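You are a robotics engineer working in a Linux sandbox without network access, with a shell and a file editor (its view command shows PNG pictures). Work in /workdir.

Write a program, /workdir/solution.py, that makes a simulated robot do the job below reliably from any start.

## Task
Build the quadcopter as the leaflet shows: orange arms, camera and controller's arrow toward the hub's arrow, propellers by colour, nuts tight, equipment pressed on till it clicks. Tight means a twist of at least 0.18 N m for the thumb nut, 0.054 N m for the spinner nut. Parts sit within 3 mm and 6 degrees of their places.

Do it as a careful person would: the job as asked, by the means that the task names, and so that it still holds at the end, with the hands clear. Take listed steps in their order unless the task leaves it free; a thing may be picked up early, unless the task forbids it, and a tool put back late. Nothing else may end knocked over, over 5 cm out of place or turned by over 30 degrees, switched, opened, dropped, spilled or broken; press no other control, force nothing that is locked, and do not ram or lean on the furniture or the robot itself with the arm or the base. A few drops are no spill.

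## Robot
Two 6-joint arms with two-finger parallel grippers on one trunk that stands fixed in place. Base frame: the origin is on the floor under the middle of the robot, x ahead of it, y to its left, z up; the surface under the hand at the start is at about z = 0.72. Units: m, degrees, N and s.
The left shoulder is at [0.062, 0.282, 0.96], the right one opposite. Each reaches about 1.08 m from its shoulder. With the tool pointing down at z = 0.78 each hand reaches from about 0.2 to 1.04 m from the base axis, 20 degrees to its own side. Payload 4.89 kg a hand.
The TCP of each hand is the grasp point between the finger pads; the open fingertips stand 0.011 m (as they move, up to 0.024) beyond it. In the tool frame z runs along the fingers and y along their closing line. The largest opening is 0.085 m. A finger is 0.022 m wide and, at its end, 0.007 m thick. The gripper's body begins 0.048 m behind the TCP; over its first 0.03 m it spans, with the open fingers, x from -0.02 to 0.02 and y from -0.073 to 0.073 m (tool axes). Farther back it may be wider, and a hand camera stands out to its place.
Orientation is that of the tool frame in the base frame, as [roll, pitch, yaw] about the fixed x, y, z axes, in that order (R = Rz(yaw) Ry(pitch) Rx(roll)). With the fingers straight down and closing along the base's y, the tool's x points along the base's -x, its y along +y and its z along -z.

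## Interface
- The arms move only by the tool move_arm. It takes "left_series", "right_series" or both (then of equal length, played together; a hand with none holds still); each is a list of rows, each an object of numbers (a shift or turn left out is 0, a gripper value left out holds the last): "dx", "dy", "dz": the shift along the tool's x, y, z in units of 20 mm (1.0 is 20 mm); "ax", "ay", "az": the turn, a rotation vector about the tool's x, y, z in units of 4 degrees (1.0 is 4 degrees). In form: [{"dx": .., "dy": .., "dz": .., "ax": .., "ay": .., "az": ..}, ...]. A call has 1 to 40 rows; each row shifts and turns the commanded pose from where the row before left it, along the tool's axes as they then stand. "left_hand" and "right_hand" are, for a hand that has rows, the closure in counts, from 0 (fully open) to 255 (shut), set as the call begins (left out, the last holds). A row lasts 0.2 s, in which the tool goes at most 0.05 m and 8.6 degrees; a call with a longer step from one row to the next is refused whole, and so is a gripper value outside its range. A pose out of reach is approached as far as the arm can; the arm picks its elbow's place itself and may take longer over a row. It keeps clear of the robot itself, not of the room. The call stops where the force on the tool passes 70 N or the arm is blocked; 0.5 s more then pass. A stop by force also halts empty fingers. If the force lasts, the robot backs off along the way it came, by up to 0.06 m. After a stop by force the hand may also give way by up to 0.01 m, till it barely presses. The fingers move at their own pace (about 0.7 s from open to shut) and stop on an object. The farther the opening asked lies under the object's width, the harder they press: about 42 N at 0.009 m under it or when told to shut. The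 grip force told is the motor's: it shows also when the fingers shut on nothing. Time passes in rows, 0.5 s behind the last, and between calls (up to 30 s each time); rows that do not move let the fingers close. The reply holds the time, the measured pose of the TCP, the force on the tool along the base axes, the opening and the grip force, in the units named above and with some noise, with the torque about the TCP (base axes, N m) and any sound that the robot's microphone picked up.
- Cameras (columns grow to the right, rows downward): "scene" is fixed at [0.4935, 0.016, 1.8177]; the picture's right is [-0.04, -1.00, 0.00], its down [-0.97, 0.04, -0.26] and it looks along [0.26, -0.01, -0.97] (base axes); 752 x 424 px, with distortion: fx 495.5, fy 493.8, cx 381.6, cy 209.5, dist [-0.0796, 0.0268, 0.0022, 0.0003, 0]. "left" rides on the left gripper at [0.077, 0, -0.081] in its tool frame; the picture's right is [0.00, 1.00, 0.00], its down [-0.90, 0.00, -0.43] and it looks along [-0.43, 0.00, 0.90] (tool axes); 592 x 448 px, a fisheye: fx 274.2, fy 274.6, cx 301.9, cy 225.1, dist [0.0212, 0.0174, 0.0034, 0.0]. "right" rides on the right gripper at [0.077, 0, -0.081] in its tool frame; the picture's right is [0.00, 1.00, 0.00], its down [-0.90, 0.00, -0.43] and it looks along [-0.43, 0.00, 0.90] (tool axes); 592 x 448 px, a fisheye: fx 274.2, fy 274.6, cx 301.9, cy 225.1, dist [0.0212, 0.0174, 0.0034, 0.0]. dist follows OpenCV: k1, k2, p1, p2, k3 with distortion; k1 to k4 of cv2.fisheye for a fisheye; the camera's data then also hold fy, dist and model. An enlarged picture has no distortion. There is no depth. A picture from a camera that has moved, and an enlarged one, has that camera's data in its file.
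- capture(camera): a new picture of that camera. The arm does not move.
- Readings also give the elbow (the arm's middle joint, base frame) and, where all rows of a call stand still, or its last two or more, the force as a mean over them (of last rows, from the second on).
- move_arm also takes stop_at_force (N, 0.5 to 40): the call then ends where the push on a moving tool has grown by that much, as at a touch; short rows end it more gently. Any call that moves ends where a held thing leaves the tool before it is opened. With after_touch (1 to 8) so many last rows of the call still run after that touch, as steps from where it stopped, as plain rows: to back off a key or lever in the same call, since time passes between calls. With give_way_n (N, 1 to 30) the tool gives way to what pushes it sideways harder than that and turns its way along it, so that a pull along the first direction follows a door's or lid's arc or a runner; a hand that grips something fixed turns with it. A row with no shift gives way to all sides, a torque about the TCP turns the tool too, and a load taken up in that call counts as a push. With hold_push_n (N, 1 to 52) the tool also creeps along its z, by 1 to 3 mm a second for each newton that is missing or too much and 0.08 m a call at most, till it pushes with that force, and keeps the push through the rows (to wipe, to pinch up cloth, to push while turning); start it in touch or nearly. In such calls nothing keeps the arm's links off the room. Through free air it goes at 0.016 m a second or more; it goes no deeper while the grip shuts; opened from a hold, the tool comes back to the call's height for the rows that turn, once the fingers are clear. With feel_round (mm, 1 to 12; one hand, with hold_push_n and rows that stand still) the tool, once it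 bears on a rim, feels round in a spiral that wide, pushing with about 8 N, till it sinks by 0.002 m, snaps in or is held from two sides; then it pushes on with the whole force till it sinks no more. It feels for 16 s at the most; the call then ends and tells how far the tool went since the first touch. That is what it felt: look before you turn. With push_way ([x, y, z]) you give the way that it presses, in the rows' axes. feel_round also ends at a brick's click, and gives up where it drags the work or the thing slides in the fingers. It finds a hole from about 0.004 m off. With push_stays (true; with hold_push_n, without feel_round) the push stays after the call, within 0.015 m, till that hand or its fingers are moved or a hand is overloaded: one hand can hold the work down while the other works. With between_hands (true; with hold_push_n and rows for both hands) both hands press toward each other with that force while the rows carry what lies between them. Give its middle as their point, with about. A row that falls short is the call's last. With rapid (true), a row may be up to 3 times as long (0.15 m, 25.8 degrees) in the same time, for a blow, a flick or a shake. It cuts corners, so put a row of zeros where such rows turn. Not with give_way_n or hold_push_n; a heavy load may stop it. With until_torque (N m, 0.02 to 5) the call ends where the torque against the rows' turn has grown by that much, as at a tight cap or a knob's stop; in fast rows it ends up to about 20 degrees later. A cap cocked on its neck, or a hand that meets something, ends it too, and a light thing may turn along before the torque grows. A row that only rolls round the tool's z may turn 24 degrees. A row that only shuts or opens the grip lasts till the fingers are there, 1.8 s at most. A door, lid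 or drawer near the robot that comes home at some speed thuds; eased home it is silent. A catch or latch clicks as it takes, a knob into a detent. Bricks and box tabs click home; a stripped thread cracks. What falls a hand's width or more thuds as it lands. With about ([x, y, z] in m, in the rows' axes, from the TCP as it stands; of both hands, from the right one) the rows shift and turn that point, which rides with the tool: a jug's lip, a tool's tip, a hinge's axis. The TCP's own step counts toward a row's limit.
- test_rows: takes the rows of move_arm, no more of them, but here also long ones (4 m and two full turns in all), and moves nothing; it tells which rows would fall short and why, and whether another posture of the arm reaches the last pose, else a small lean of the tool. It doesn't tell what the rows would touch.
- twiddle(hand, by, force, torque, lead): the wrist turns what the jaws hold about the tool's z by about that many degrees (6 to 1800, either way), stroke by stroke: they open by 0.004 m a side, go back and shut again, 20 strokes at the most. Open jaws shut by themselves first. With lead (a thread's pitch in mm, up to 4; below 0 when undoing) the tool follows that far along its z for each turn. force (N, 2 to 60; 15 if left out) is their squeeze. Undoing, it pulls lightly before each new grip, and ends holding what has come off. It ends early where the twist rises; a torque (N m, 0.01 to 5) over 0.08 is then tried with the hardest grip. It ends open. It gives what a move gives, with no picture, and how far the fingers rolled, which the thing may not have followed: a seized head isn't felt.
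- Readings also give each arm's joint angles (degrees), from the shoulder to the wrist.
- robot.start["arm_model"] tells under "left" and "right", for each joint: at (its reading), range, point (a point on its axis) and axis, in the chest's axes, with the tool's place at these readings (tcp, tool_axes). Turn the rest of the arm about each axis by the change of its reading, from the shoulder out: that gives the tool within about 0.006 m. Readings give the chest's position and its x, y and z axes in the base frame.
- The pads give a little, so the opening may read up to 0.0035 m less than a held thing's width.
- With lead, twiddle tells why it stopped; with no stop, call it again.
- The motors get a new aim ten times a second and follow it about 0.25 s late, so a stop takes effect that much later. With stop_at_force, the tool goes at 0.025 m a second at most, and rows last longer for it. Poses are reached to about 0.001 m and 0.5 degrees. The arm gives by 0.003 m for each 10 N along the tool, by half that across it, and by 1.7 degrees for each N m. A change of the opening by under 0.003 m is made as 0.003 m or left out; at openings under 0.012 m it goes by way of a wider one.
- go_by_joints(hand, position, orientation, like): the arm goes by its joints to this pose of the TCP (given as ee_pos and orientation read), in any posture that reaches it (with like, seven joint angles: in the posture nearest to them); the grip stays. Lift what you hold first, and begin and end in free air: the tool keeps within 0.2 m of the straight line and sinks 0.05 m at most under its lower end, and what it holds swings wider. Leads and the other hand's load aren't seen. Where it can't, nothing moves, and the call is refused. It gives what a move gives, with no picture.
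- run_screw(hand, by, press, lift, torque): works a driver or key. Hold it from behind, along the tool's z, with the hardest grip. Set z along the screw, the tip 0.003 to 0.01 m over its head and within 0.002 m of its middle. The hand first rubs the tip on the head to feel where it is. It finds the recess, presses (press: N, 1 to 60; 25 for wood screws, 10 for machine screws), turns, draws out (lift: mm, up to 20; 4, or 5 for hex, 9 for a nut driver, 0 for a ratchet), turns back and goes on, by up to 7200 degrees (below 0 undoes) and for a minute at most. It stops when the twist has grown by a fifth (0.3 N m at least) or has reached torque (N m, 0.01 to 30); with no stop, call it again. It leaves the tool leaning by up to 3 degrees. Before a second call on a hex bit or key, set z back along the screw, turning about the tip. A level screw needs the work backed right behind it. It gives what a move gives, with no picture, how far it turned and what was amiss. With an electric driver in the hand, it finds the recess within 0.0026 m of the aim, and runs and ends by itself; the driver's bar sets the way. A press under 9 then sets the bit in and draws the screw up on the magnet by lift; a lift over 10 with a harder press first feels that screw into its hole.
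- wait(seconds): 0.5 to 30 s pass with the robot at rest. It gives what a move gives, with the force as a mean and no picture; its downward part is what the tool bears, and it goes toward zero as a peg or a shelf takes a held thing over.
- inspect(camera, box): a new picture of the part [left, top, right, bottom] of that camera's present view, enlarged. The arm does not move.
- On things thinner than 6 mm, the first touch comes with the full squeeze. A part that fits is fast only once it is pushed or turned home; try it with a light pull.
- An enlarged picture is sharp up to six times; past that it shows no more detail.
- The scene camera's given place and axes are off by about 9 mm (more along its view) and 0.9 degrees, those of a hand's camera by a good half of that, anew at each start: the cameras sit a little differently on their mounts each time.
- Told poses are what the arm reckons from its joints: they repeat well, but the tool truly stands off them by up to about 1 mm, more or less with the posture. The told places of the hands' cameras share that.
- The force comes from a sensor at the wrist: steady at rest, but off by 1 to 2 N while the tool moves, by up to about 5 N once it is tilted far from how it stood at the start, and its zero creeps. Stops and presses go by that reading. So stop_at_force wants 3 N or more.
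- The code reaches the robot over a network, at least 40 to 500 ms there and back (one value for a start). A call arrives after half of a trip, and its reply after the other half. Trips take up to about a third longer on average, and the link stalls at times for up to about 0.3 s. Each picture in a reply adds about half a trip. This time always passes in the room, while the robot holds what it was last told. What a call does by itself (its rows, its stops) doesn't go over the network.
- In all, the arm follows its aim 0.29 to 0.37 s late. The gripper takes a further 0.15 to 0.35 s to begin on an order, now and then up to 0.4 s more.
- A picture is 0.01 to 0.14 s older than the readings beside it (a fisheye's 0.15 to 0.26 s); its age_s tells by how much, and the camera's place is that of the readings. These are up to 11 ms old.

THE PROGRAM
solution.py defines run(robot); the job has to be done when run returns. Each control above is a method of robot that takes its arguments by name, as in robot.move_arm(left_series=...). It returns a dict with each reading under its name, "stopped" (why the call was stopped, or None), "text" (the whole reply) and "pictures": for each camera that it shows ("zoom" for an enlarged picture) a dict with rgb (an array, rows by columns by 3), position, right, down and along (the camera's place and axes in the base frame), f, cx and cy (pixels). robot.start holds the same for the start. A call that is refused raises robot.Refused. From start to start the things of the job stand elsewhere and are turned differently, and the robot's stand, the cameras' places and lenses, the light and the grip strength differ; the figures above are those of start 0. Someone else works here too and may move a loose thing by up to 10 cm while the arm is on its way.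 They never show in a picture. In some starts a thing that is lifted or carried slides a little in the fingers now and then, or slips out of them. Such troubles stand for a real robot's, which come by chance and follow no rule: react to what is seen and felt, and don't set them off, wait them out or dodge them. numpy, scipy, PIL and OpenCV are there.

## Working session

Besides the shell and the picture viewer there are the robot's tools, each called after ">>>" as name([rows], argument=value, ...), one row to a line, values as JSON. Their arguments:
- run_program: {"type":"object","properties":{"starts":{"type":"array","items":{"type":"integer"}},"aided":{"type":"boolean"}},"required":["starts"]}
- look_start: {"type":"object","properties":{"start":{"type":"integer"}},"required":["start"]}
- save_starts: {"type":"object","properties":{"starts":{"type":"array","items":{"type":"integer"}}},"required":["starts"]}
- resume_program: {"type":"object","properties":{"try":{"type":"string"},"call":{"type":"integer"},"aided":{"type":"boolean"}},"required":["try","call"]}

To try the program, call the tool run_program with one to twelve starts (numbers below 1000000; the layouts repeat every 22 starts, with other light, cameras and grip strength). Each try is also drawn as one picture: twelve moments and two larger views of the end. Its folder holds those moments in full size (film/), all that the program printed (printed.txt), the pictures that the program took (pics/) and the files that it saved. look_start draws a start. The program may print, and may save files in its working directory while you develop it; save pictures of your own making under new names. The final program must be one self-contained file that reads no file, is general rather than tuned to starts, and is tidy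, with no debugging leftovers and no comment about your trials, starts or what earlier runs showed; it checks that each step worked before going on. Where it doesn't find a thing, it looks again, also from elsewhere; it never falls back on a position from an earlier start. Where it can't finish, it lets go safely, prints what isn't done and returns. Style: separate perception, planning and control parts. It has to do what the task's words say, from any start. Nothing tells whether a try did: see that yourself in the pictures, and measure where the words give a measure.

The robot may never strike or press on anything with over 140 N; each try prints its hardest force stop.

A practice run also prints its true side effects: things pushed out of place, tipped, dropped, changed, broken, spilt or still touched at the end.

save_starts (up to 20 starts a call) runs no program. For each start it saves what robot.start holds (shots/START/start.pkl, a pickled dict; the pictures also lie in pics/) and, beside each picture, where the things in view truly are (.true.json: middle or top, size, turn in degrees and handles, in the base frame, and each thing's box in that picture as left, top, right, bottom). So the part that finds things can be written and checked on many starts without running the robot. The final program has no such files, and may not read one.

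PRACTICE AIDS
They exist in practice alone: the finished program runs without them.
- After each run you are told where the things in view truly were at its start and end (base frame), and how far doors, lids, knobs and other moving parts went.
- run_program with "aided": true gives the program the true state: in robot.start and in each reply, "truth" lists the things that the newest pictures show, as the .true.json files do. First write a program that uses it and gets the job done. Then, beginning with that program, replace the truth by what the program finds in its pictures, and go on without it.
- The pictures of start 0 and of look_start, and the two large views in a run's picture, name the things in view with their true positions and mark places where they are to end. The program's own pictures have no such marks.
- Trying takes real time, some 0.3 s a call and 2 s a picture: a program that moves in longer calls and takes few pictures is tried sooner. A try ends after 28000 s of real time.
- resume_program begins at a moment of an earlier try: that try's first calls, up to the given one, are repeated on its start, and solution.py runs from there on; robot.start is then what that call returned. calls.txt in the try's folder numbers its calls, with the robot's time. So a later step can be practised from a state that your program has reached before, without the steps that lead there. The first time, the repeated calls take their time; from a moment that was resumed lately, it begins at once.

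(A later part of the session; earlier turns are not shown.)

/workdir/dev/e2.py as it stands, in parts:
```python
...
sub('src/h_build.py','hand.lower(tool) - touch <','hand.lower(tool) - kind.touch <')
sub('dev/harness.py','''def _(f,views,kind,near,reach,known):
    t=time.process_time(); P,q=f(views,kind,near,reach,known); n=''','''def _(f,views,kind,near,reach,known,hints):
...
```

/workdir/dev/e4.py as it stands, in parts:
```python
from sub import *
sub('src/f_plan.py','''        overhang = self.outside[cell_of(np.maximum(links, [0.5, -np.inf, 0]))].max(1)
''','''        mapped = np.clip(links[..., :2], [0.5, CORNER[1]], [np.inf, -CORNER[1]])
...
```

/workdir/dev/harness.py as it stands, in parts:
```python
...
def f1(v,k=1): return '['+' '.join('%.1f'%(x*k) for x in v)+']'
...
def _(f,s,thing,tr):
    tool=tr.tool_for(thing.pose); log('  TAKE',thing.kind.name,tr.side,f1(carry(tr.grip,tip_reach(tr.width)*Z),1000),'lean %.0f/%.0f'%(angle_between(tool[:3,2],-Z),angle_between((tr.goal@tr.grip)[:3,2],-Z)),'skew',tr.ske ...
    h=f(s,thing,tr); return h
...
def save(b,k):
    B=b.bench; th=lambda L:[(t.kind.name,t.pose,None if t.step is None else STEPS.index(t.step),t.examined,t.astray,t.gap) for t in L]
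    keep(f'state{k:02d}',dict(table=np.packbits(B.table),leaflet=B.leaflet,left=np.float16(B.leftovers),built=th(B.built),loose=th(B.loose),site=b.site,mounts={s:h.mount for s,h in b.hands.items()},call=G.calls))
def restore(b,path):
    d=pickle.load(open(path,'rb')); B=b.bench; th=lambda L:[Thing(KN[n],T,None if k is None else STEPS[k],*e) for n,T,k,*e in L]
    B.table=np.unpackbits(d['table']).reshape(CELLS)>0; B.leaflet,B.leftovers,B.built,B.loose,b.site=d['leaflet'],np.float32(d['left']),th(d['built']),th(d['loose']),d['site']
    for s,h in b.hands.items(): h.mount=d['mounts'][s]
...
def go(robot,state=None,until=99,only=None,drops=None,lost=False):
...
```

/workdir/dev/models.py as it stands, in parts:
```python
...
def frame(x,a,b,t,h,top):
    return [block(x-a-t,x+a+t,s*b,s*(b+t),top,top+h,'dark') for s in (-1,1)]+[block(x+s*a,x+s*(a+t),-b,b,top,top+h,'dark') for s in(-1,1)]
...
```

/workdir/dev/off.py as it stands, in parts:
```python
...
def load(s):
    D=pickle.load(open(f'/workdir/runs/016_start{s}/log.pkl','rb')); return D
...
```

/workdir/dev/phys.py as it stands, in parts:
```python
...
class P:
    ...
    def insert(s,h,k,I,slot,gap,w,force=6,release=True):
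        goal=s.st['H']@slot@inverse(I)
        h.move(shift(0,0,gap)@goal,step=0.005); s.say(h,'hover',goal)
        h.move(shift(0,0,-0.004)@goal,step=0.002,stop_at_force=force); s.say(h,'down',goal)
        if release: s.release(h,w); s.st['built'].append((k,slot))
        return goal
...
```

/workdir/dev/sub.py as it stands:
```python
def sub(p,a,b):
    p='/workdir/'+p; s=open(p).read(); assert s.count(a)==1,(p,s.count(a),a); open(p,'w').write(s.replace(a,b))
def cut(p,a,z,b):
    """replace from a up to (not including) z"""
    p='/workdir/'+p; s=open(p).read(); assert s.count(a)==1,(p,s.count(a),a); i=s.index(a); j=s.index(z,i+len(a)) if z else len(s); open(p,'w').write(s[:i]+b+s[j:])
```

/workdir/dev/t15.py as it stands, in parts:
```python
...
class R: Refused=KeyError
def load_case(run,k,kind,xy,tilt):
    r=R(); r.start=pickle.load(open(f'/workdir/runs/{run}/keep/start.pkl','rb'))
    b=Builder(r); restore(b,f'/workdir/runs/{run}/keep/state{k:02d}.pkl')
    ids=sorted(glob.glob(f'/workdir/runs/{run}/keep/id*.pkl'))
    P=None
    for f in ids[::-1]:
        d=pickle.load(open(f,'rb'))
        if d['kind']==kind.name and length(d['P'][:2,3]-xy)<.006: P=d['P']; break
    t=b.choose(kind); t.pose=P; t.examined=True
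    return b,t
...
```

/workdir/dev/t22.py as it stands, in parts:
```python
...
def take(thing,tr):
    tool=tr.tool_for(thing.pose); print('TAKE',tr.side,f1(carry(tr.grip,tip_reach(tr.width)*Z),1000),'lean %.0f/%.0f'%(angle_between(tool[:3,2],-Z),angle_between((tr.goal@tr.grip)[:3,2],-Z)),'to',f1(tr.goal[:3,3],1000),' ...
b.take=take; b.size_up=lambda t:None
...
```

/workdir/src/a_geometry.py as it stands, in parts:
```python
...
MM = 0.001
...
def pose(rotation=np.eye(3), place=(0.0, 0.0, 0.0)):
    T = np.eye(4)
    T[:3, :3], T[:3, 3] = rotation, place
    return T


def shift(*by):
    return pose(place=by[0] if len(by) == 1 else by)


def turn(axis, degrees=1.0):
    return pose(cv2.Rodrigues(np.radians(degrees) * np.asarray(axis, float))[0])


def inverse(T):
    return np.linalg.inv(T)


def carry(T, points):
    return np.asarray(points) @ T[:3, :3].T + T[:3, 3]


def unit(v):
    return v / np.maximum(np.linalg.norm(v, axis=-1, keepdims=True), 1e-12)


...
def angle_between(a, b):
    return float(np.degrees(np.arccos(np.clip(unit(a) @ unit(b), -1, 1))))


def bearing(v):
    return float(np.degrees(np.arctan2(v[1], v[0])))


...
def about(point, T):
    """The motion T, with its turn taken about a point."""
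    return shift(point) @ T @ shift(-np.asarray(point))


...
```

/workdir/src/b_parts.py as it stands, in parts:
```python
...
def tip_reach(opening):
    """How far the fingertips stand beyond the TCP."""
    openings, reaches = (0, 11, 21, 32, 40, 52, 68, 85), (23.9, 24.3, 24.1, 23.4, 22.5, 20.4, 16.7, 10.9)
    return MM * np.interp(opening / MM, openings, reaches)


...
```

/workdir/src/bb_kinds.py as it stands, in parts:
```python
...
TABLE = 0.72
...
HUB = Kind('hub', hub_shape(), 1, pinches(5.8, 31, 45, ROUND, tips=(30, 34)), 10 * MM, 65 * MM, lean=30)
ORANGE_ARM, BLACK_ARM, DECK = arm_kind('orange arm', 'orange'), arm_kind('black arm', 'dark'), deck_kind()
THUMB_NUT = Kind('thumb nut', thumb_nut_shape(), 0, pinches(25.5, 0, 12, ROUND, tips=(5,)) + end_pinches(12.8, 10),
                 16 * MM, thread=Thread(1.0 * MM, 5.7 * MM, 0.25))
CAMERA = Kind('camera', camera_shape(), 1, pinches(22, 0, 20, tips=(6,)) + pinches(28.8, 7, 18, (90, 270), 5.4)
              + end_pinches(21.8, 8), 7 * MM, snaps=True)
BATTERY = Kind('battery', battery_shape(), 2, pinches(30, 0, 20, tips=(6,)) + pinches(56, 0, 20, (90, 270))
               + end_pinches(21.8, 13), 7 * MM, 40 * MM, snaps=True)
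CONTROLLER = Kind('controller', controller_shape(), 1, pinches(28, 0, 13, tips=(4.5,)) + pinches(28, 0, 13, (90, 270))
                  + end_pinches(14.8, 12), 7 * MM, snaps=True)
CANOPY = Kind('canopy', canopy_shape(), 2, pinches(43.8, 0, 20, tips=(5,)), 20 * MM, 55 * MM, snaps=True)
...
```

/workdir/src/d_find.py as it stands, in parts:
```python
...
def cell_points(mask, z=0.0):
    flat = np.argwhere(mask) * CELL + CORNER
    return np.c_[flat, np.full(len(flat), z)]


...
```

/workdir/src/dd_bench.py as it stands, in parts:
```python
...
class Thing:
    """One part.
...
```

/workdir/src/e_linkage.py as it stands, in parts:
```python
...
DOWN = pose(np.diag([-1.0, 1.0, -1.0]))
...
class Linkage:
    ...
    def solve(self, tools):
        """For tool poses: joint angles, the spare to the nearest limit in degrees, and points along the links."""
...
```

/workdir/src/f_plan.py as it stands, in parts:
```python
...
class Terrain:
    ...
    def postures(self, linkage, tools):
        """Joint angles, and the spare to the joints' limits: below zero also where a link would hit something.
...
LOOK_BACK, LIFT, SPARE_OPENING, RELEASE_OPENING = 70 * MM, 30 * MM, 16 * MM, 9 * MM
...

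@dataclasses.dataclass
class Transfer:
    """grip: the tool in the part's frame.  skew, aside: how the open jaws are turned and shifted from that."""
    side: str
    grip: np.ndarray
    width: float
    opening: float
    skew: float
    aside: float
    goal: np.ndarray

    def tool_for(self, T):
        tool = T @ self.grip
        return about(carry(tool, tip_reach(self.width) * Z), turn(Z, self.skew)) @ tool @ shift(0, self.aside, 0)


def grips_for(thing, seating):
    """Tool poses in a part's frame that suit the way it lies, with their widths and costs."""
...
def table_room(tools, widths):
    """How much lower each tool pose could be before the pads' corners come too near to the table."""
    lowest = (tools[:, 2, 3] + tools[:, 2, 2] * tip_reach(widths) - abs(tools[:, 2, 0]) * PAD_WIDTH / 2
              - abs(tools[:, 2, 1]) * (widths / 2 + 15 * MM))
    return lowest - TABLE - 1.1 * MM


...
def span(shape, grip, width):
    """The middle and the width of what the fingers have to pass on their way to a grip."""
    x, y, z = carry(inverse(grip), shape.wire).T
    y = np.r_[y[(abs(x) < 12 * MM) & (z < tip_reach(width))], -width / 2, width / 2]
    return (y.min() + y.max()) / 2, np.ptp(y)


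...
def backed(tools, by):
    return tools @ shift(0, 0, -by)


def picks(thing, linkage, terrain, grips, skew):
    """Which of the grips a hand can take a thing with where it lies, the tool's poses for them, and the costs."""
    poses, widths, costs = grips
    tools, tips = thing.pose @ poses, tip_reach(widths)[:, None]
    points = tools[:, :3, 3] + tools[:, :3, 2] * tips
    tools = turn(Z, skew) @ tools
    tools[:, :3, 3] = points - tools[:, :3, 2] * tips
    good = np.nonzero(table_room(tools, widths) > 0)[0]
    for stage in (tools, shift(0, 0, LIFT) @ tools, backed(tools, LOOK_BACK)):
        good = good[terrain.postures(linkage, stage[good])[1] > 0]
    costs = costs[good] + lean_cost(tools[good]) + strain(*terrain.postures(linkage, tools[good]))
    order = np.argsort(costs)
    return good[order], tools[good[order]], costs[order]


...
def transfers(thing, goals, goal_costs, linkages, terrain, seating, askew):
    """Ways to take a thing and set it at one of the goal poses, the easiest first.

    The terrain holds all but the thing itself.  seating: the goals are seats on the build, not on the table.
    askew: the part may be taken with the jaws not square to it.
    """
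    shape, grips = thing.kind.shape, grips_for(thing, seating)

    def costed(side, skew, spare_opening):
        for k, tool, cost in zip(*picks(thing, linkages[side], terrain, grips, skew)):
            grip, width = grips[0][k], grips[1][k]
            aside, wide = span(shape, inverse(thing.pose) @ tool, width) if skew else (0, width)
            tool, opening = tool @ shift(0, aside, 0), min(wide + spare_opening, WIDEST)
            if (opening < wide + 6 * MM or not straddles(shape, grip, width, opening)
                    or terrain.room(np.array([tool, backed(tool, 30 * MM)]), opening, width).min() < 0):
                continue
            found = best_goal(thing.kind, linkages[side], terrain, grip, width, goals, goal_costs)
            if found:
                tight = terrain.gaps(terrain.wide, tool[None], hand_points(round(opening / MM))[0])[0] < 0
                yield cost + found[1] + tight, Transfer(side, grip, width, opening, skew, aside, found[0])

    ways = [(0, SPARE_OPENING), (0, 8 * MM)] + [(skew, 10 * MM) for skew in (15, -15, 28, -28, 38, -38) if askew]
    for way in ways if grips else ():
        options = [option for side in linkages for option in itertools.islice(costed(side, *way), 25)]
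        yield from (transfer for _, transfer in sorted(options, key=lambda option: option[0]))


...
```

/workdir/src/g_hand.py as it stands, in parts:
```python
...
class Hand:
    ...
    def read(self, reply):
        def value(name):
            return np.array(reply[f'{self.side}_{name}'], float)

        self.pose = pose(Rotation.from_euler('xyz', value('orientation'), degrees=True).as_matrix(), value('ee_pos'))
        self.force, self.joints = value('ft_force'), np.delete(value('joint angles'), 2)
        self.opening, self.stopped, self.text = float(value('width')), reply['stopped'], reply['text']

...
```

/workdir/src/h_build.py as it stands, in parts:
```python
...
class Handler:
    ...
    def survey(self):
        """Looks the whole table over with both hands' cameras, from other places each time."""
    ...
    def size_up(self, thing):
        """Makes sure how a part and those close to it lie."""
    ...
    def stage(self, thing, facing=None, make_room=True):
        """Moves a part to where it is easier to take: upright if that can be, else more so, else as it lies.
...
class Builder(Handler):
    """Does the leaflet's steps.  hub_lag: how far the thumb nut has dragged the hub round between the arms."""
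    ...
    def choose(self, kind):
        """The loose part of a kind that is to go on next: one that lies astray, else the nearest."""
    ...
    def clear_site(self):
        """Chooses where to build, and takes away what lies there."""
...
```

View /workdir/runs/030_start21/film.png

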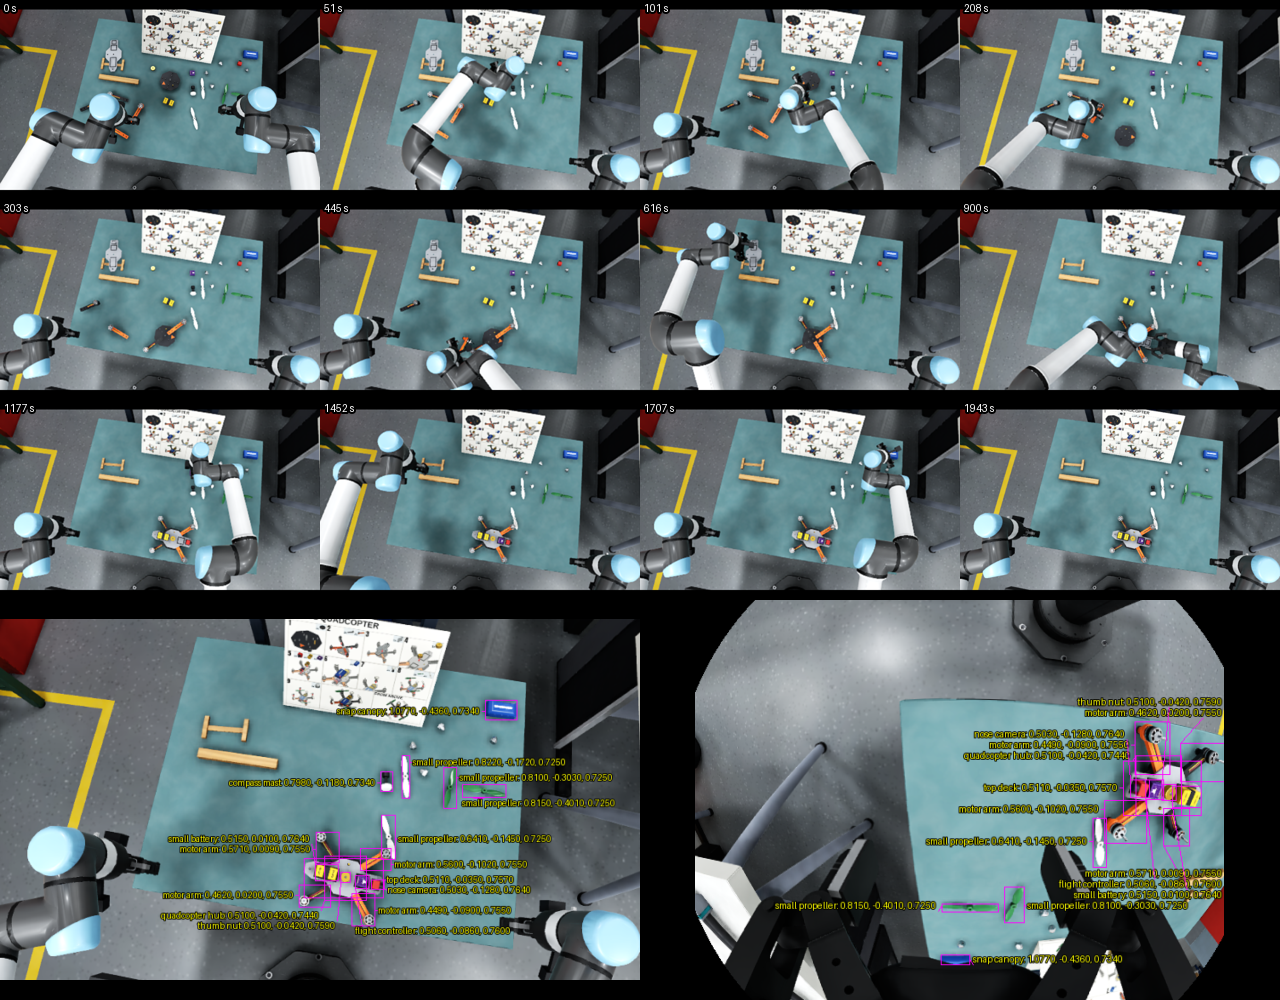

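```bash
cd /workdir; cat > solution.py <<'E'
import sys; sys.path.insert(0,'/workdir/dev')
from harness import *
def only(b):
    b.survey(); b.clear_site.__func__
    t=b.choose(CANOPY); b.size_up(t); b.site=shift(0.51,-0.04,TABLE)@turn(Z,-90); save(b,0)
def run(robot): go(robot,only=only)
E
cat src/e_linkage.py; cat dev/t18.py; grep -n "def canopy_shape" -A8 src/b_parts.py
```

```text
# ======================================================================================
# Planning: arm postures
# ======================================================================================

DOWN = pose(np.diag([-1.0, 1.0, -1.0]))
SIDES = ('left', 'right')


def spin(vectors, axis, angles):
    """Turns vectors about a unit axis by angles in radians."""
    c, s = np.cos(angles)[..., None], np.sin(angles)[..., None]
    return vectors * c + np.cross(axis, vectors) * s + (vectors * axis).sum(-1, keepdims=True) * axis * (1 - c)


def angle_round(axis, a, b):
    """The turn about a unit axis, in radians, that takes a toward b."""
    flat = (a * b).sum(-1) - (a * axis).sum(-1) * (b * axis).sum(-1)
    return np.arctan2((np.cross(a, b) * axis).sum(-1), flat)


class Linkage:
    """Closed-form joint angles of one arm, in the posture family that it starts in.

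    keep_off holds points of the other arm as that waits.
    """

    def __init__(self, start, side):
        model, used = start['arm_model'][side], [0, 1, 3, 4, 5, 6]
        chest = pose(np.array(start['chest axes']).T, start['chest position'])
        self.zero, self.limits = np.array(model['at'])[used], np.array(model['range'])[used]
        self.points = carry(chest, np.array(model['point'])[used])
        self.axes = unit(np.array(model['axis'])[used] @ chest[:3, :3].T)
        self.tool = chest @ pose(np.array(model['tool_axes']).T, model['tcp'])
        self.wrist = self.points[4] + self.axes[4] * ((self.points[5] - self.points[4]) @ self.axes[4])
        self.keep_off = ()

    def solve(self, tools):
        """For tool poses: joint angles, the spare to the nearest limit in degrees, and points along the links."""
        moves = np.asarray(tools).reshape(-1, 4, 4) @ np.linalg.inv(self.tool)
        R, base, up, n = moves[:, :3, :3], self.points[0], self.axes[0], self.axes[1]
        wrist = R @ self.wrist + moves[:, :3, 3] - base
        ahead = unit(np.cross(n, up) * (np.cross(n, up) @ (self.wrist - base)))
        reach = np.linalg.norm(np.cross(wrist, up), axis=1)
        aside = (self.wrist - base) @ n
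        q1 = angle_round(up, n * aside + ahead * np.sqrt(np.maximum(reach ** 2 - aside ** 2, 1e-9))[:, None], wrist)
        wrist, roll = spin(wrist, up, -q1) + base, spin(R @ self.axes[5], up, -q1)
        yaw = unit(np.cross(n, roll)) * np.sign(np.cross(n, self.axes[5]) @ self.axes[4])
        pitch = angle_round(n, self.axes[4], yaw)
        q5 = angle_round(self.axes[4], self.axes[5], spin(roll, n, -pitch))
        mark = spin(spin(spin(R @ self.tool[:3, 0], up, -q1), n, -pitch), self.axes[4], -q5)
        q6 = angle_round(self.axes[5], self.tool[:3, 0], mark)

        def flat(v):
            return v - (v @ n)[..., None] * n

        upper, fore = flat(self.points[2] - self.points[1]), flat(self.points[3] - self.points[2])
        fourth = wrist - spin(self.wrist - self.points[3], n, pitch)
        span = flat(fourth - self.points[1])
        cosine = ((span ** 2).sum(1) - upper @ upper - fore @ fore) / (2 * length(upper) * length(fore))
        bent = angle_round(n, upper, fore)
        q3 = np.sign(bent) * np.arccos(np.clip(cosine, -1, 1)) - bent
        q2 = angle_round(n, upper + spin(fore, n, q3), span)
        signs = np.sign(self.axes[2:4] @ n)
        q = self.zero + np.degrees(np.stack([q1, q2, q3 * signs[0], (pitch - q2 - q3) * signs[1], q5, q6], 1))
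        middle = self.limits.mean(1)
        q = middle + wrap(q - middle)
        spare = np.minimum(q - self.limits[:, 0], self.limits[:, 1] - q) - [0, 0, 18, 0, 0, 0]
        spare[:, 4] = 70 - abs(abs(q[:, 4]) - 90)
        elbow = self.points[1] + spin(self.points[2] - self.points[1], n, q2)
        knee = wrist - spin(self.wrist - self.points[4], n, pitch)
        links = np.stack([elbow, (elbow + fourth) / 2, fourth, knee, wrist], 1)
        return q, spare.min(1), spin(links - base, up, q1[:, None]) + base
"""offline: someone moves the next part by 5-10 cm"""
from p2 import *
import collections,copy
rng=np.random.default_rng(int(sys.argv[1])); res=collections.Counter(); T0=time.time()
runs=sorted(glob.glob('/workdir/runs/02[12]_start*'))
while time.time()-T0<float(sys.argv[2]):
    run=runs[rng.integers(len(runs))]; k=int(rng.integers(1,20))
    if not os.path.exists(f'{run}/keep/state{k-1:02d}.pkl'): continue
    r=Fake(pickle.load(open(run+'/keep/start.pkl','rb'))); b=r.b=Mock(r); b.r=r; b.n=0; b.lost=False; B=b.bench
    for h in b.hands.values(): b.park(h)
    d=pickle.load(open(f'{run}/keep/state{k-1:02d}.pkl','rb')); th=lambda L:[Thing(KN[n],T,None if j is None else STEPS[j],*e) for n,T,j,*e in L]
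    B.table=np.unpackbits(d['table']).reshape(CELLS)>0; B.leaflet,B.leftovers,B.built,B.loose,b.site=d['leaflet'],np.float32(d['left']),th(d['built']),th(d['loose']),d['site']
    kind=STEPS[k].kind
    if not any(x.kind is kind for x in B.loose): continue
    t=b.choose(kind)
    if length(t.middle[:2])<.85: continue
    occ=grown((heights_of(B.bodies(t))>0)|(B.leftovers>0)|~B.table,4*MM)
    for _ in range(100):
        by=carry(turn(Z,rng.uniform(0,360)),rng.uniform(.05,.1)*X); T=shift(by)@about(t.middle,turn(Z,rng.uniform(-15,15)))@t.pose
        if kind.propped: T=shift(*carry(T,kind.shape.middle)[:2],TABLE)@turn(Z,bearing(T[:3,0]))@kind.rests[0]
        if by@t.middle>0 and not (occ&footprint(kind.shape,T)).any(): break
    else: continue
    t.pose=T; at=t.middle; t0=time.time()
    try: b.fetch(STEPS[k]); out='ok'
    except Setback as e: out=str(e)
    res[out]+=1
    if out!='ok' or b.n>3: print(run[14:],k,kind.name,at.round(3),'t%.0f y%.0f'%(tilt_of(T),bearing(T[:3,0] if tilt_of(T)<20 else T[:3,2])),'from shoulder %.2f'%min(length(at[:2]-[.062,s*.282]) for s in (-1,1)),out,'takes',b.n,'%.0fs'%(time.time()-t0),flush=True)
print(res)
57:def canopy_shape():
58-    return Shape([stack([(42.6, 21.9, 0), (42.6, 21.9, 19.7), (33.4, 13, 28)], 'blue'),
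59-                  stack([(27, 3.5, 27.9), (27, 3.5, 28.2)], 'white')])
60-
61-
62-def mast_shape():
63-    return Shape([lathe([(10.3, 0), (10.3, 13.75)], 'black'), lathe([(3.9, 13.75), (3.9, 39.8)], 'black'),
64-                  lathe([(15.5, 39.8), (15.5, 48.7), (13, 51.9)], 'white')])
65-
```

>>> run_program(starts=[21], aided=true)

```text
start 21: the program ran to its end; ended at 123 s after 49 calls; force stops 0; side effects: none; picture: runs/031_start21/film.png
truly, at the start (base frame, m): quadcopter hub middle [0.834, 0.02, 0.743], turned -146.0 degrees; motor arm middle [0.618, 0.174, 0.748], turned -22.0 degrees; motor arm middle [0.5, 0.254, 0.748], turned 69.0 degrees; motor arm middle [0.691, 0.294, 0.748], turned 83.0 degrees; motor arm middle [0.616, 0.446, 0.748], turned -60.0 degrees; top deck middle [0.945, 0.379, 0.731], turned 100.0 degrees; small propeller middle [0.822, -0.172, 0.725], turned 10.0 degrees; small propeller middle [0.81, -0.303, 0.725], turned -8.0 degrees; small propeller middle [0.641, -0.145, 0.725], turned 21.0 degrees; small propeller middle [0.815, -0.401, 0.725], turned 87.0 degrees; thumb nut middle [0.897, 0.131, 0.726], turned 104.0 degrees; flight controller middle [0.904, -0.101, 0.727], turned 8.0 degrees; small battery middle [0.71, 0.01, 0.731], turned 167.0 degrees; nose camera middle [1.012, -0.373, 0.731], turned 83.0 degrees; snap canopy middle [1.077, -0.436, 0.734], turned -178.0 degrees; compass mast middle [0.798, -0.118, 0.734], turned -71.0 degrees
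truly, at the end (base frame, m): quadcopter hub middle [0.834, 0.02, 0.743], turned -146.0 degrees; motor arm middle [0.618, 0.174, 0.748], turned -22.0 degrees; motor arm middle [0.5, 0.254, 0.748], turned 69.0 degrees; motor arm middle [0.691, 0.294, 0.748], turned 83.0 degrees; motor arm middle [0.616, 0.446, 0.748], turned -60.0 degrees; top deck middle [0.945, 0.379, 0.731], turned 100.0 degrees; small propeller middle [0.822, -0.172, 0.725], turned 10.0 degrees; small propeller middle [0.81, -0.303, 0.725], turned -8.0 degrees; small propeller middle [0.641, -0.145, 0.725], turned 21.0 degrees; small propeller middle [0.815, -0.401, 0.725], turned 87.0 degrees; thumb nut middle [0.897, 0.131, 0.726], turned 104.0 degrees; flight controller middle [0.904, -0.101, 0.727], turned 8.0 degrees; small battery middle [0.71, 0.01, 0.731], turned 167.0 degrees; nose camera middle [1.089, -0.327, 0.731], turned 105.0 degrees; snap canopy middle [1.077, -0.436, 0.734], turned -178.0 degrees; compass mast middle [0.798, -0.118, 0.734], turned -71.0 degrees
```

```bash
cd /workdir/dev; cat > t23.py <<'E'
from t15 import *
r=R(); run='031_start21'; r.start=pickle.load(open(f'/workdir/runs/{run}/keep/start.pkl','rb'))
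b=Builder(r); restore(b,f'/workdir/runs/{run}/keep/state00.pkl'); B=b.bench
B.loose=[x for x in B.loose if x.kind not in (CAMERA,HUB,DECK,BATTERY,CONTROLLER,THUMB_NUT,ORANGE_ARM,BLACK_ARM)]
t=b.choose(CANOPY); print(t.pose[:3,3],bearing(t.pose[:3,0]),b.linkages['right'].points[0])
terrain=b.terrain(t); L=b.linkages['right']; grips=grips_for(t,False); shape=t.kind.shape
for skew in (0,15,-15,28,-28,38,-38,45,-45):
    poses,widths,costs=grips; tools,tips=t.pose@poses,tip_reach(widths)[:,None]
    points=tools[:,:3,3]+tools[:,:3,2]*tips; tools=turn(Z,skew)@tools; tools[:,:3,3]=points-tools[:,:3,2]*tips
    g=table_room(tools,widths)>0
    sp=np.array([L.solve(s)[1] for s in (tools,shift(0,0,LIFT)@tools,backed(tools,LOOK_BACK))]); sp2=np.array([terrain.postures(L,s)[1] for s in (tools,shift(0,0,LIFT)@tools,backed(tools,LOOK_BACK))])
    k=np.where(g,sp.min(0),-99).argmax()
    print(skew,'best spare',sp[:,k],sp2[:,k],'lean %.0f'%angle_between(tools[k,:3,2],-Z),'q',L.solve(tools[k])[0][0].round(),'n ok',(g&(sp2.min(0)>0)).sum(),'span %.0f'%(1000*span(shape,inverse(t.pose)@tools[k],widths[k])[1]))
print(L.limits)
E
python3 t23.py; rm -rf keep dump log.txt; grep -n "ould\|STOP" /workdir/runs/030_start91/printed.txt; grep -c "" /workdir/runs/030_start91/calls.txt
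```

```text
[ 1.076 -0.436  0.72 ] -88.28160800487979 [ 0.06 -0.42  0.96]
0 best spare [-19.996 -19.996 -19.996] [-19.996 -19.996 -19.996] lean 0 q [  -8.   87.    0.   87.   90. -100.] n ok 0 span 44
15 best spare [-19.996 -19.996 -19.996] [-19.996 -19.996 -19.996] lean 0 q [  -8.   87.    0.   87.   90. -115.] n ok 0 span 51
-15 best spare [-19.996 -19.996 -19.996] [-19.996 -19.996 -19.996] lean 0 q [ -8.  87.   0.  87.  90. -85.] n ok 0 span 51
28 best spare [-19.996 -19.996 -19.996] [-19.996 -19.996 -19.996] lean 0 q [  -8.   87.    0.   87.   90. -128.] n ok 0 span 62
-28 best spare [-19.996 -19.996 -19.996] [-19.996 -19.996 -19.996] lean 0 q [ -8.  87.   0.  87.  90. -72.] n ok 0 span 62
38 best spare [-19.996 -19.996 -19.996] [-19.996 -19.996 -19.996] lean 0 q [  -8.   87.    0.   87.   90. -138.] n ok 0 span 72
-38 best spare [-7.998 -2.887 12.014] [-7.998 -2.887 -3.4  ] lean 60 q [-21.  94.  12. 131.  33. -61.] n ok 0 span 81
45 best spare [ 1.254  3.455 20.543] [ 1.254  3.455 19.   ] lean 45 q [  -2.   87.   21.  145.  118. -148.] n ok 60 span 80
-45 best spare [ 4.439  7.694 15.214] [ 1.8  1.8 -1.6] lean 60 q [-20.  89.  24. 148.  37. -49.] n ok 60 span 88
[[-170.  170.]
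 [ -95.  112.]
 [   2.  164.]
 [ -66.  273.]
 [-170.  170.]
 [-175.  175.]]
1:Step 4: the right hand did not get where it should.
681
```

```bash
cd /workdir/dev; cat > t24.py <<'E'
from t15 import *
r=R(); run='031_start21'; r.start=pickle.load(open(f'/workdir/runs/{run}/keep/start.pkl','rb'))
b=Builder(r); restore(b,f'/workdir/runs/{run}/keep/state00.pkl'); B=b.bench
L=b.linkages['right']; xs=np.arange(.9,1.3,.005)
print('table far edge',cell_points(B.table)[:,0].max())
for lean in (0,6,12,18,25,30,38,45,55):
    tools=np.array([shift(x,-.436,TABLE+.008)@turn(Y,-lean)@DOWN@shift(0,0,-.022) for x in xs])
    sp=np.min([L.solve(s)[1] for s in (tools,shift(0,0,LIFT)@tools,backed(tools,LOOK_BACK))],0); print(lean,'%.3f'%xs[sp>0].max(),'%.3f'%xs[sp>-10].max())
for yaw in (90,80,70,60,50,40,20,0):
  out=[]
  for rolls,skews in (((0,),(0,15,-15,28,-28,38,-38)),((0,),(42,-42)),((12,-12),(0,15,-15,28,-28,38,-38))):
    best=0
    for x in np.arange(1.0,1.2,.01):
        t=Thing(CANOPY,shift(x,-.436,TABLE)@turn(Z,yaw)); poses,widths,_=grips_for(t,False); ok=False
        for roll in rolls:
          for skew in skews:
            tools,tips=t.pose@poses,tip_reach(widths)[:,None]; points=tools[:,:3,3]+tools[:,:3,2]*tips
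            tools=turn(Z,skew)@turn(t.pose[:3,0],roll)@tools; tools[:,:3,3]=points-tools[:,:3,2]*tips
            g=table_room(tools,widths)>0; sp=np.min([L.solve(s)[1] for s in (tools,shift(0,0,LIFT)@tools,backed(tools,LOOK_BACK))],0); ok|=(g&(sp>0)).any()
        if ok: best=x
    out.append('%.2f'%best)
  print('yaw',yaw,out)
E
python3 t24.py; rm -rf keep dump log.txt; cd ..; python3 - <<'E'
import re
L=open('runs/030_start91/calls.txt').read().splitlines()
print([l for l in L if 'twiddle' in l][:6])
L=open('runs/030_start89/calls.txt').read().splitlines()
print([l for l in L if 'twiddle' in l][:6])
E
ls runs/030_start91
```

```text
table far edge 1.176
0 0.965 0.975
6 0.995 1.005
12 1.025 1.035
18 1.050 1.060
25 1.075 1.085
30 1.090 1.100
38 1.110 1.120
45 1.120 1.130
55 1.130 1.140
yaw 90 ['1.07', '1.07', '1.09']
yaw 80 ['1.09', '1.09', '1.10']
yaw 70 ['1.10', '1.11', '1.11']
yaw 60 ['1.12', '1.12', '1.12']
yaw 50 ['1.13', '1.13', '1.12']
yaw 40 ['1.13', '1.13', '1.12']
yaw 20 ['1.13', '1.11', '1.12']
yaw 0 ['1.13', '1.09', '1.12']
['196 557.4 s twiddle', '205 619.9 s twiddle', '251 766.1 s twiddle', '253 789.5 s twiddle', '536 1423.9 s twiddle', '538 1476.7 s twiddle']
['262 768.4 s twiddle', '271 833.9 s twiddle', '318 992.7 s twiddle', '320 1015.3 s twiddle', '666 1895.8 s twiddle', '668 1949.3 s twiddle']
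calls.txt
film
film.png
pics
printed.txt
solution.py
```

```bash
cd /workdir; python3 - <<'E'
import sys; sys.path.insert(0,'dev')
from sub import sub
f='src/f_plan.py'
sub(f,'''@dataclasses.dataclass
class Transfer:
    """grip: the tool in the part's frame.  skew, aside: how the open jaws are turned and shifted from that."""
    side: str
    grip: np.ndarray
    width: float
    opening: float
    skew: float
    aside: float
    goal: np.ndarray

    def tool_for(self, T):
        tool = T @ self.grip
        return about(carry(tool, tip_reach(self.width) * Z), turn(Z, self.skew)) @ tool @ shift(0, self.aside, 0)
''','''def skewed(tools, widths, skew, roll):
    """Tool poses turned about their fingertips: by skew about the vertical, and by roll so that one jaw is higher."""
    tips, turned = tip_reach(widths)[:, None], tools.copy()
    rolls = Rotation.from_rotvec(roll * unit(np.cross(tools[:, :3, 1], Z)), degrees=True).as_matrix()
    turned[:, :3, :3] = turn(Z, skew)[:3, :3] @ rolls @ tools[:, :3, :3]
    turned[:, :3, 3] += (tools - turned)[:, :3, 2] * tips
    return turned


@dataclasses.dataclass
class Transfer:
    """grip: the tool in the part's frame.  skew, roll, aside: how the open jaws are turned and shifted from that."""
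    side: str
    grip: np.ndarray
    width: float
    opening: float
    skew: float
    roll: float
    aside: float
    goal: np.ndarray

    def tool_for(self, T):
        return skewed((T @ self.grip)[None], np.array([self.width]), self.skew, self.roll)[0] @ shift(0, self.aside, 0)
''')
sub(f,'''def picks(thing, linkage, terrain, grips, skew):''','''def picks(thing, linkage, terrain, grips, skew, roll):''')
sub(f,'''    tools, tips = thing.pose @ poses, tip_reach(widths)[:, None]
    points = tools[:, :3, 3] + tools[:, :3, 2] * tips
    tools = turn(Z, skew) @ tools
    tools[:, :3, 3] = points - tools[:, :3, 2] * tips
''','''    tools = skewed(thing.pose @ poses, widths, skew, roll)
''')
sub(f,'''    def costed(side, skew, spare_opening):
        for k, tool, cost in zip(*picks(thing, linkages[side], terrain, grips, skew)):''','''    def costed(side, skew, roll, spare_opening):
        for k, tool, cost in zip(*picks(thing, linkages[side], terrain, grips, skew, roll)):''')
sub(f,"Transfer(side, grip, width, opening, skew, aside, found[0])","Transfer(side, grip, width, opening, skew, roll, aside, found[0])")
sub(f,'''    ways = [(0, SPARE_OPENING), (0, 8 * MM)] + [(skew, 10 * MM) for skew in (15, -15, 28, -28, 38, -38) if askew]
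''','''    ways = [(0, 0, SPARE_OPENING), (0, 0, 8 * MM)]
    if askew:
        ways += [(skew, roll, 10 * MM) for roll in (0, 7, -7, 13, -13) for skew in (15, -15, 28, -28, 38, -38)]
''')
sub('dev/harness.py',"'skew',tr.skew,","'skew',tr.skew,tr.roll,")
E
sed -n 45,100p src/a_geometry.py | grep -n "def unit" -A3; grep -n "def tip_reach" -A4 src/b_parts.py; sed -n 194,225p runs/030_start91/calls.txt | tr '\n' ';'; echo; sed -n 260,290p runs/030_start89/calls.txt | tr '\n' ';'
cd dev; cat > t25.py <<'E'
from t15 import *
r=R(); run='031_start21'; r.start=pickle.load(open(f'/workdir/runs/{run}/keep/start.pkl','rb'))
b=Builder(r); restore(b,f'/workdir/runs/{run}/keep/state00.pkl'); B=b.bench
B.loose=[x for x in B.loose if x.kind in (CANOPY,)]
t=b.choose(CANOPY)
class Stop(Exception): pass
def take(thing,tr):
    tool=tr.tool_for(thing.pose); print('TAKE',tr.side,f1(carry(tr.grip,tip_reach(tr.width)*Z),1000),'lean %.0f/%.0f'%(angle_between(tool[:3,2],-Z),angle_between((tr.goal@tr.grip)[:3,2],-Z)),'skew',tr.skew,tr.roll,'open %.0f'%(tr.opening*1000),'spare %.1f'%b.linkages[tr.side].solve(tool)[1][0],'to',f1(tr.goal[:3,3],1000),end=' '); raise Stop
b.take=take; b.size_up=lambda t:None
for x,y,yaw in ((1.076,-.436,-88.3),(1.06,-.436,90),(1.085,-.436,90),(1.095,-.436,90),(1.09,-.436,80),(1.09,-.436,100),(1.10,-.436,70),(1.10,-.436,110),(1.06,-.55,80)):
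    t.pose=shift(x,y,TABLE)@turn(Z,yaw); t0=time.time(); print(x,y,yaw,end=' ')
    try: b.stage(t,-90)
    except (Stop,Setback) as e: print(e,'%.0fs'%(time.time()-t0),flush=True)
E
python3 t25.py; rm -rf keep dump log.txt
```

```text
6:def unit(v):
7-    return v / np.maximum(np.linalg.norm(v, axis=-1, keepdims=True), 1e-12)
8-
9-
86:def tip_reach(opening):
87-    """How far the fingertips stand beyond the TCP."""
88-    openings, reaches = (0, 11, 21, 32, 40, 52, 68, 85), (23.9, 24.3, 24.1, 23.4, 22.5, 20.4, 16.7, 10.9)
89-    return MM * np.interp(opening / MM, openings, reaches)
90-
194 503.6 s move_arm;195 505.7 s move_arm;196 557.4 s twiddle;197 558.7 s move_arm;198 561.2 s move_arm;199 568.4 s move_arm;200 568.5 s inspect;201 570.4 s move_arm;202 572.9 s move_arm;203 574.8 s move_arm;204 576.3 s move_arm;205 619.9 s twiddle;206 621.4 s move_arm;207 623.4 s move_arm;208 625.7 s move_arm;209 632.8 s move_arm;210 634.7 s move_arm;211 637.3 s move_arm;212 645.9 s move_arm;213 647.4 s move_arm;214 647.5 s capture;215 649.8 s move_arm;216 649.9 s capture;217 651.7 s move_arm;218 651.8 s capture;219 654.1 s move_arm;220 654.3 s capture;221 656.6 s move_arm;222 656.7 s capture;223 659.3 s move_arm;224 660.8 s move_arm;225 660.9 s capture;
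260 713.3 s move_arm;261 715.6 s move_arm;262 768.4 s twiddle;263 770.0 s move_arm;264 773.2 s move_arm;265 780.2 s move_arm;266 780.6 s inspect;267 782.9 s move_arm;268 785.6 s move_arm;269 788.1 s move_arm;270 789.9 s move_arm;271 833.9 s twiddle;272 835.5 s move_arm;273 837.6 s move_arm;274 840.2 s move_arm;275 847.4 s move_arm;276 849.5 s move_arm;277 852.3 s move_arm;278 861.9 s move_arm;279 863.0 s move_arm;280 864.6 s move_arm;281 864.9 s capture;282 867.6 s move_arm;283 867.9 s capture;284 870.0 s move_arm;285 870.5 s capture;286 873.2 s move_arm;287 873.5 s capture;288 876.2 s move_arm;289 876.5 s capture;290 879.2 s move_arm;1.076 -0.436 -88.3 TAKE right [4.9 -0.0 13.5] lean 45/45 skew 38 7 open 83 spare -2.3 to [730.0 90.0 720.0]  1s
1.06 -0.436 90 TAKE right [-5.7 0.0 12.8] lean 45/45 skew 38 0 open 85 spare -5.1 to [730.0 90.0 720.0]  1s
1.085 -0.436 90 TAKE right [-1.4 0.0 17.1] lean 46/45 skew 38 13 open 77 spare -0.2 to [730.0 90.0 720.0]  1s
1.095 -0.436 90 there is no way to take the canopy 1s
1.09 -0.436 80 TAKE right [4.9 0.0 13.5] lean 45/45 skew -38 7 open 83 spare 3.3 to [710.0 -210.0 720.0]  1s
1.09 -0.436 100 TAKE right [-4.9 0.0 13.5] lean 45/45 skew 38 7 open 83 spare -1.5 to [730.0 90.0 720.0]  1s
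1.1 -0.436 70 TAKE right [0.7 -0.0 9.3] lean 45/45 skew -38 0 open 85 spare -1.2 to [730.0 90.0 720.0]  1s
1.1 -0.436 110 TAKE right [-4.9 0.0 13.5] lean 45/45 skew 38 7 open 83 spare 2.3 to [730.0 90.0 720.0]  1s
1.06 -0.55 80 TAKE right [-3.7 0.0 15.6] lean 32/30 skew 38 13 open 77 spare 4.0 to [730.0 90.0 720.0]  1s
```

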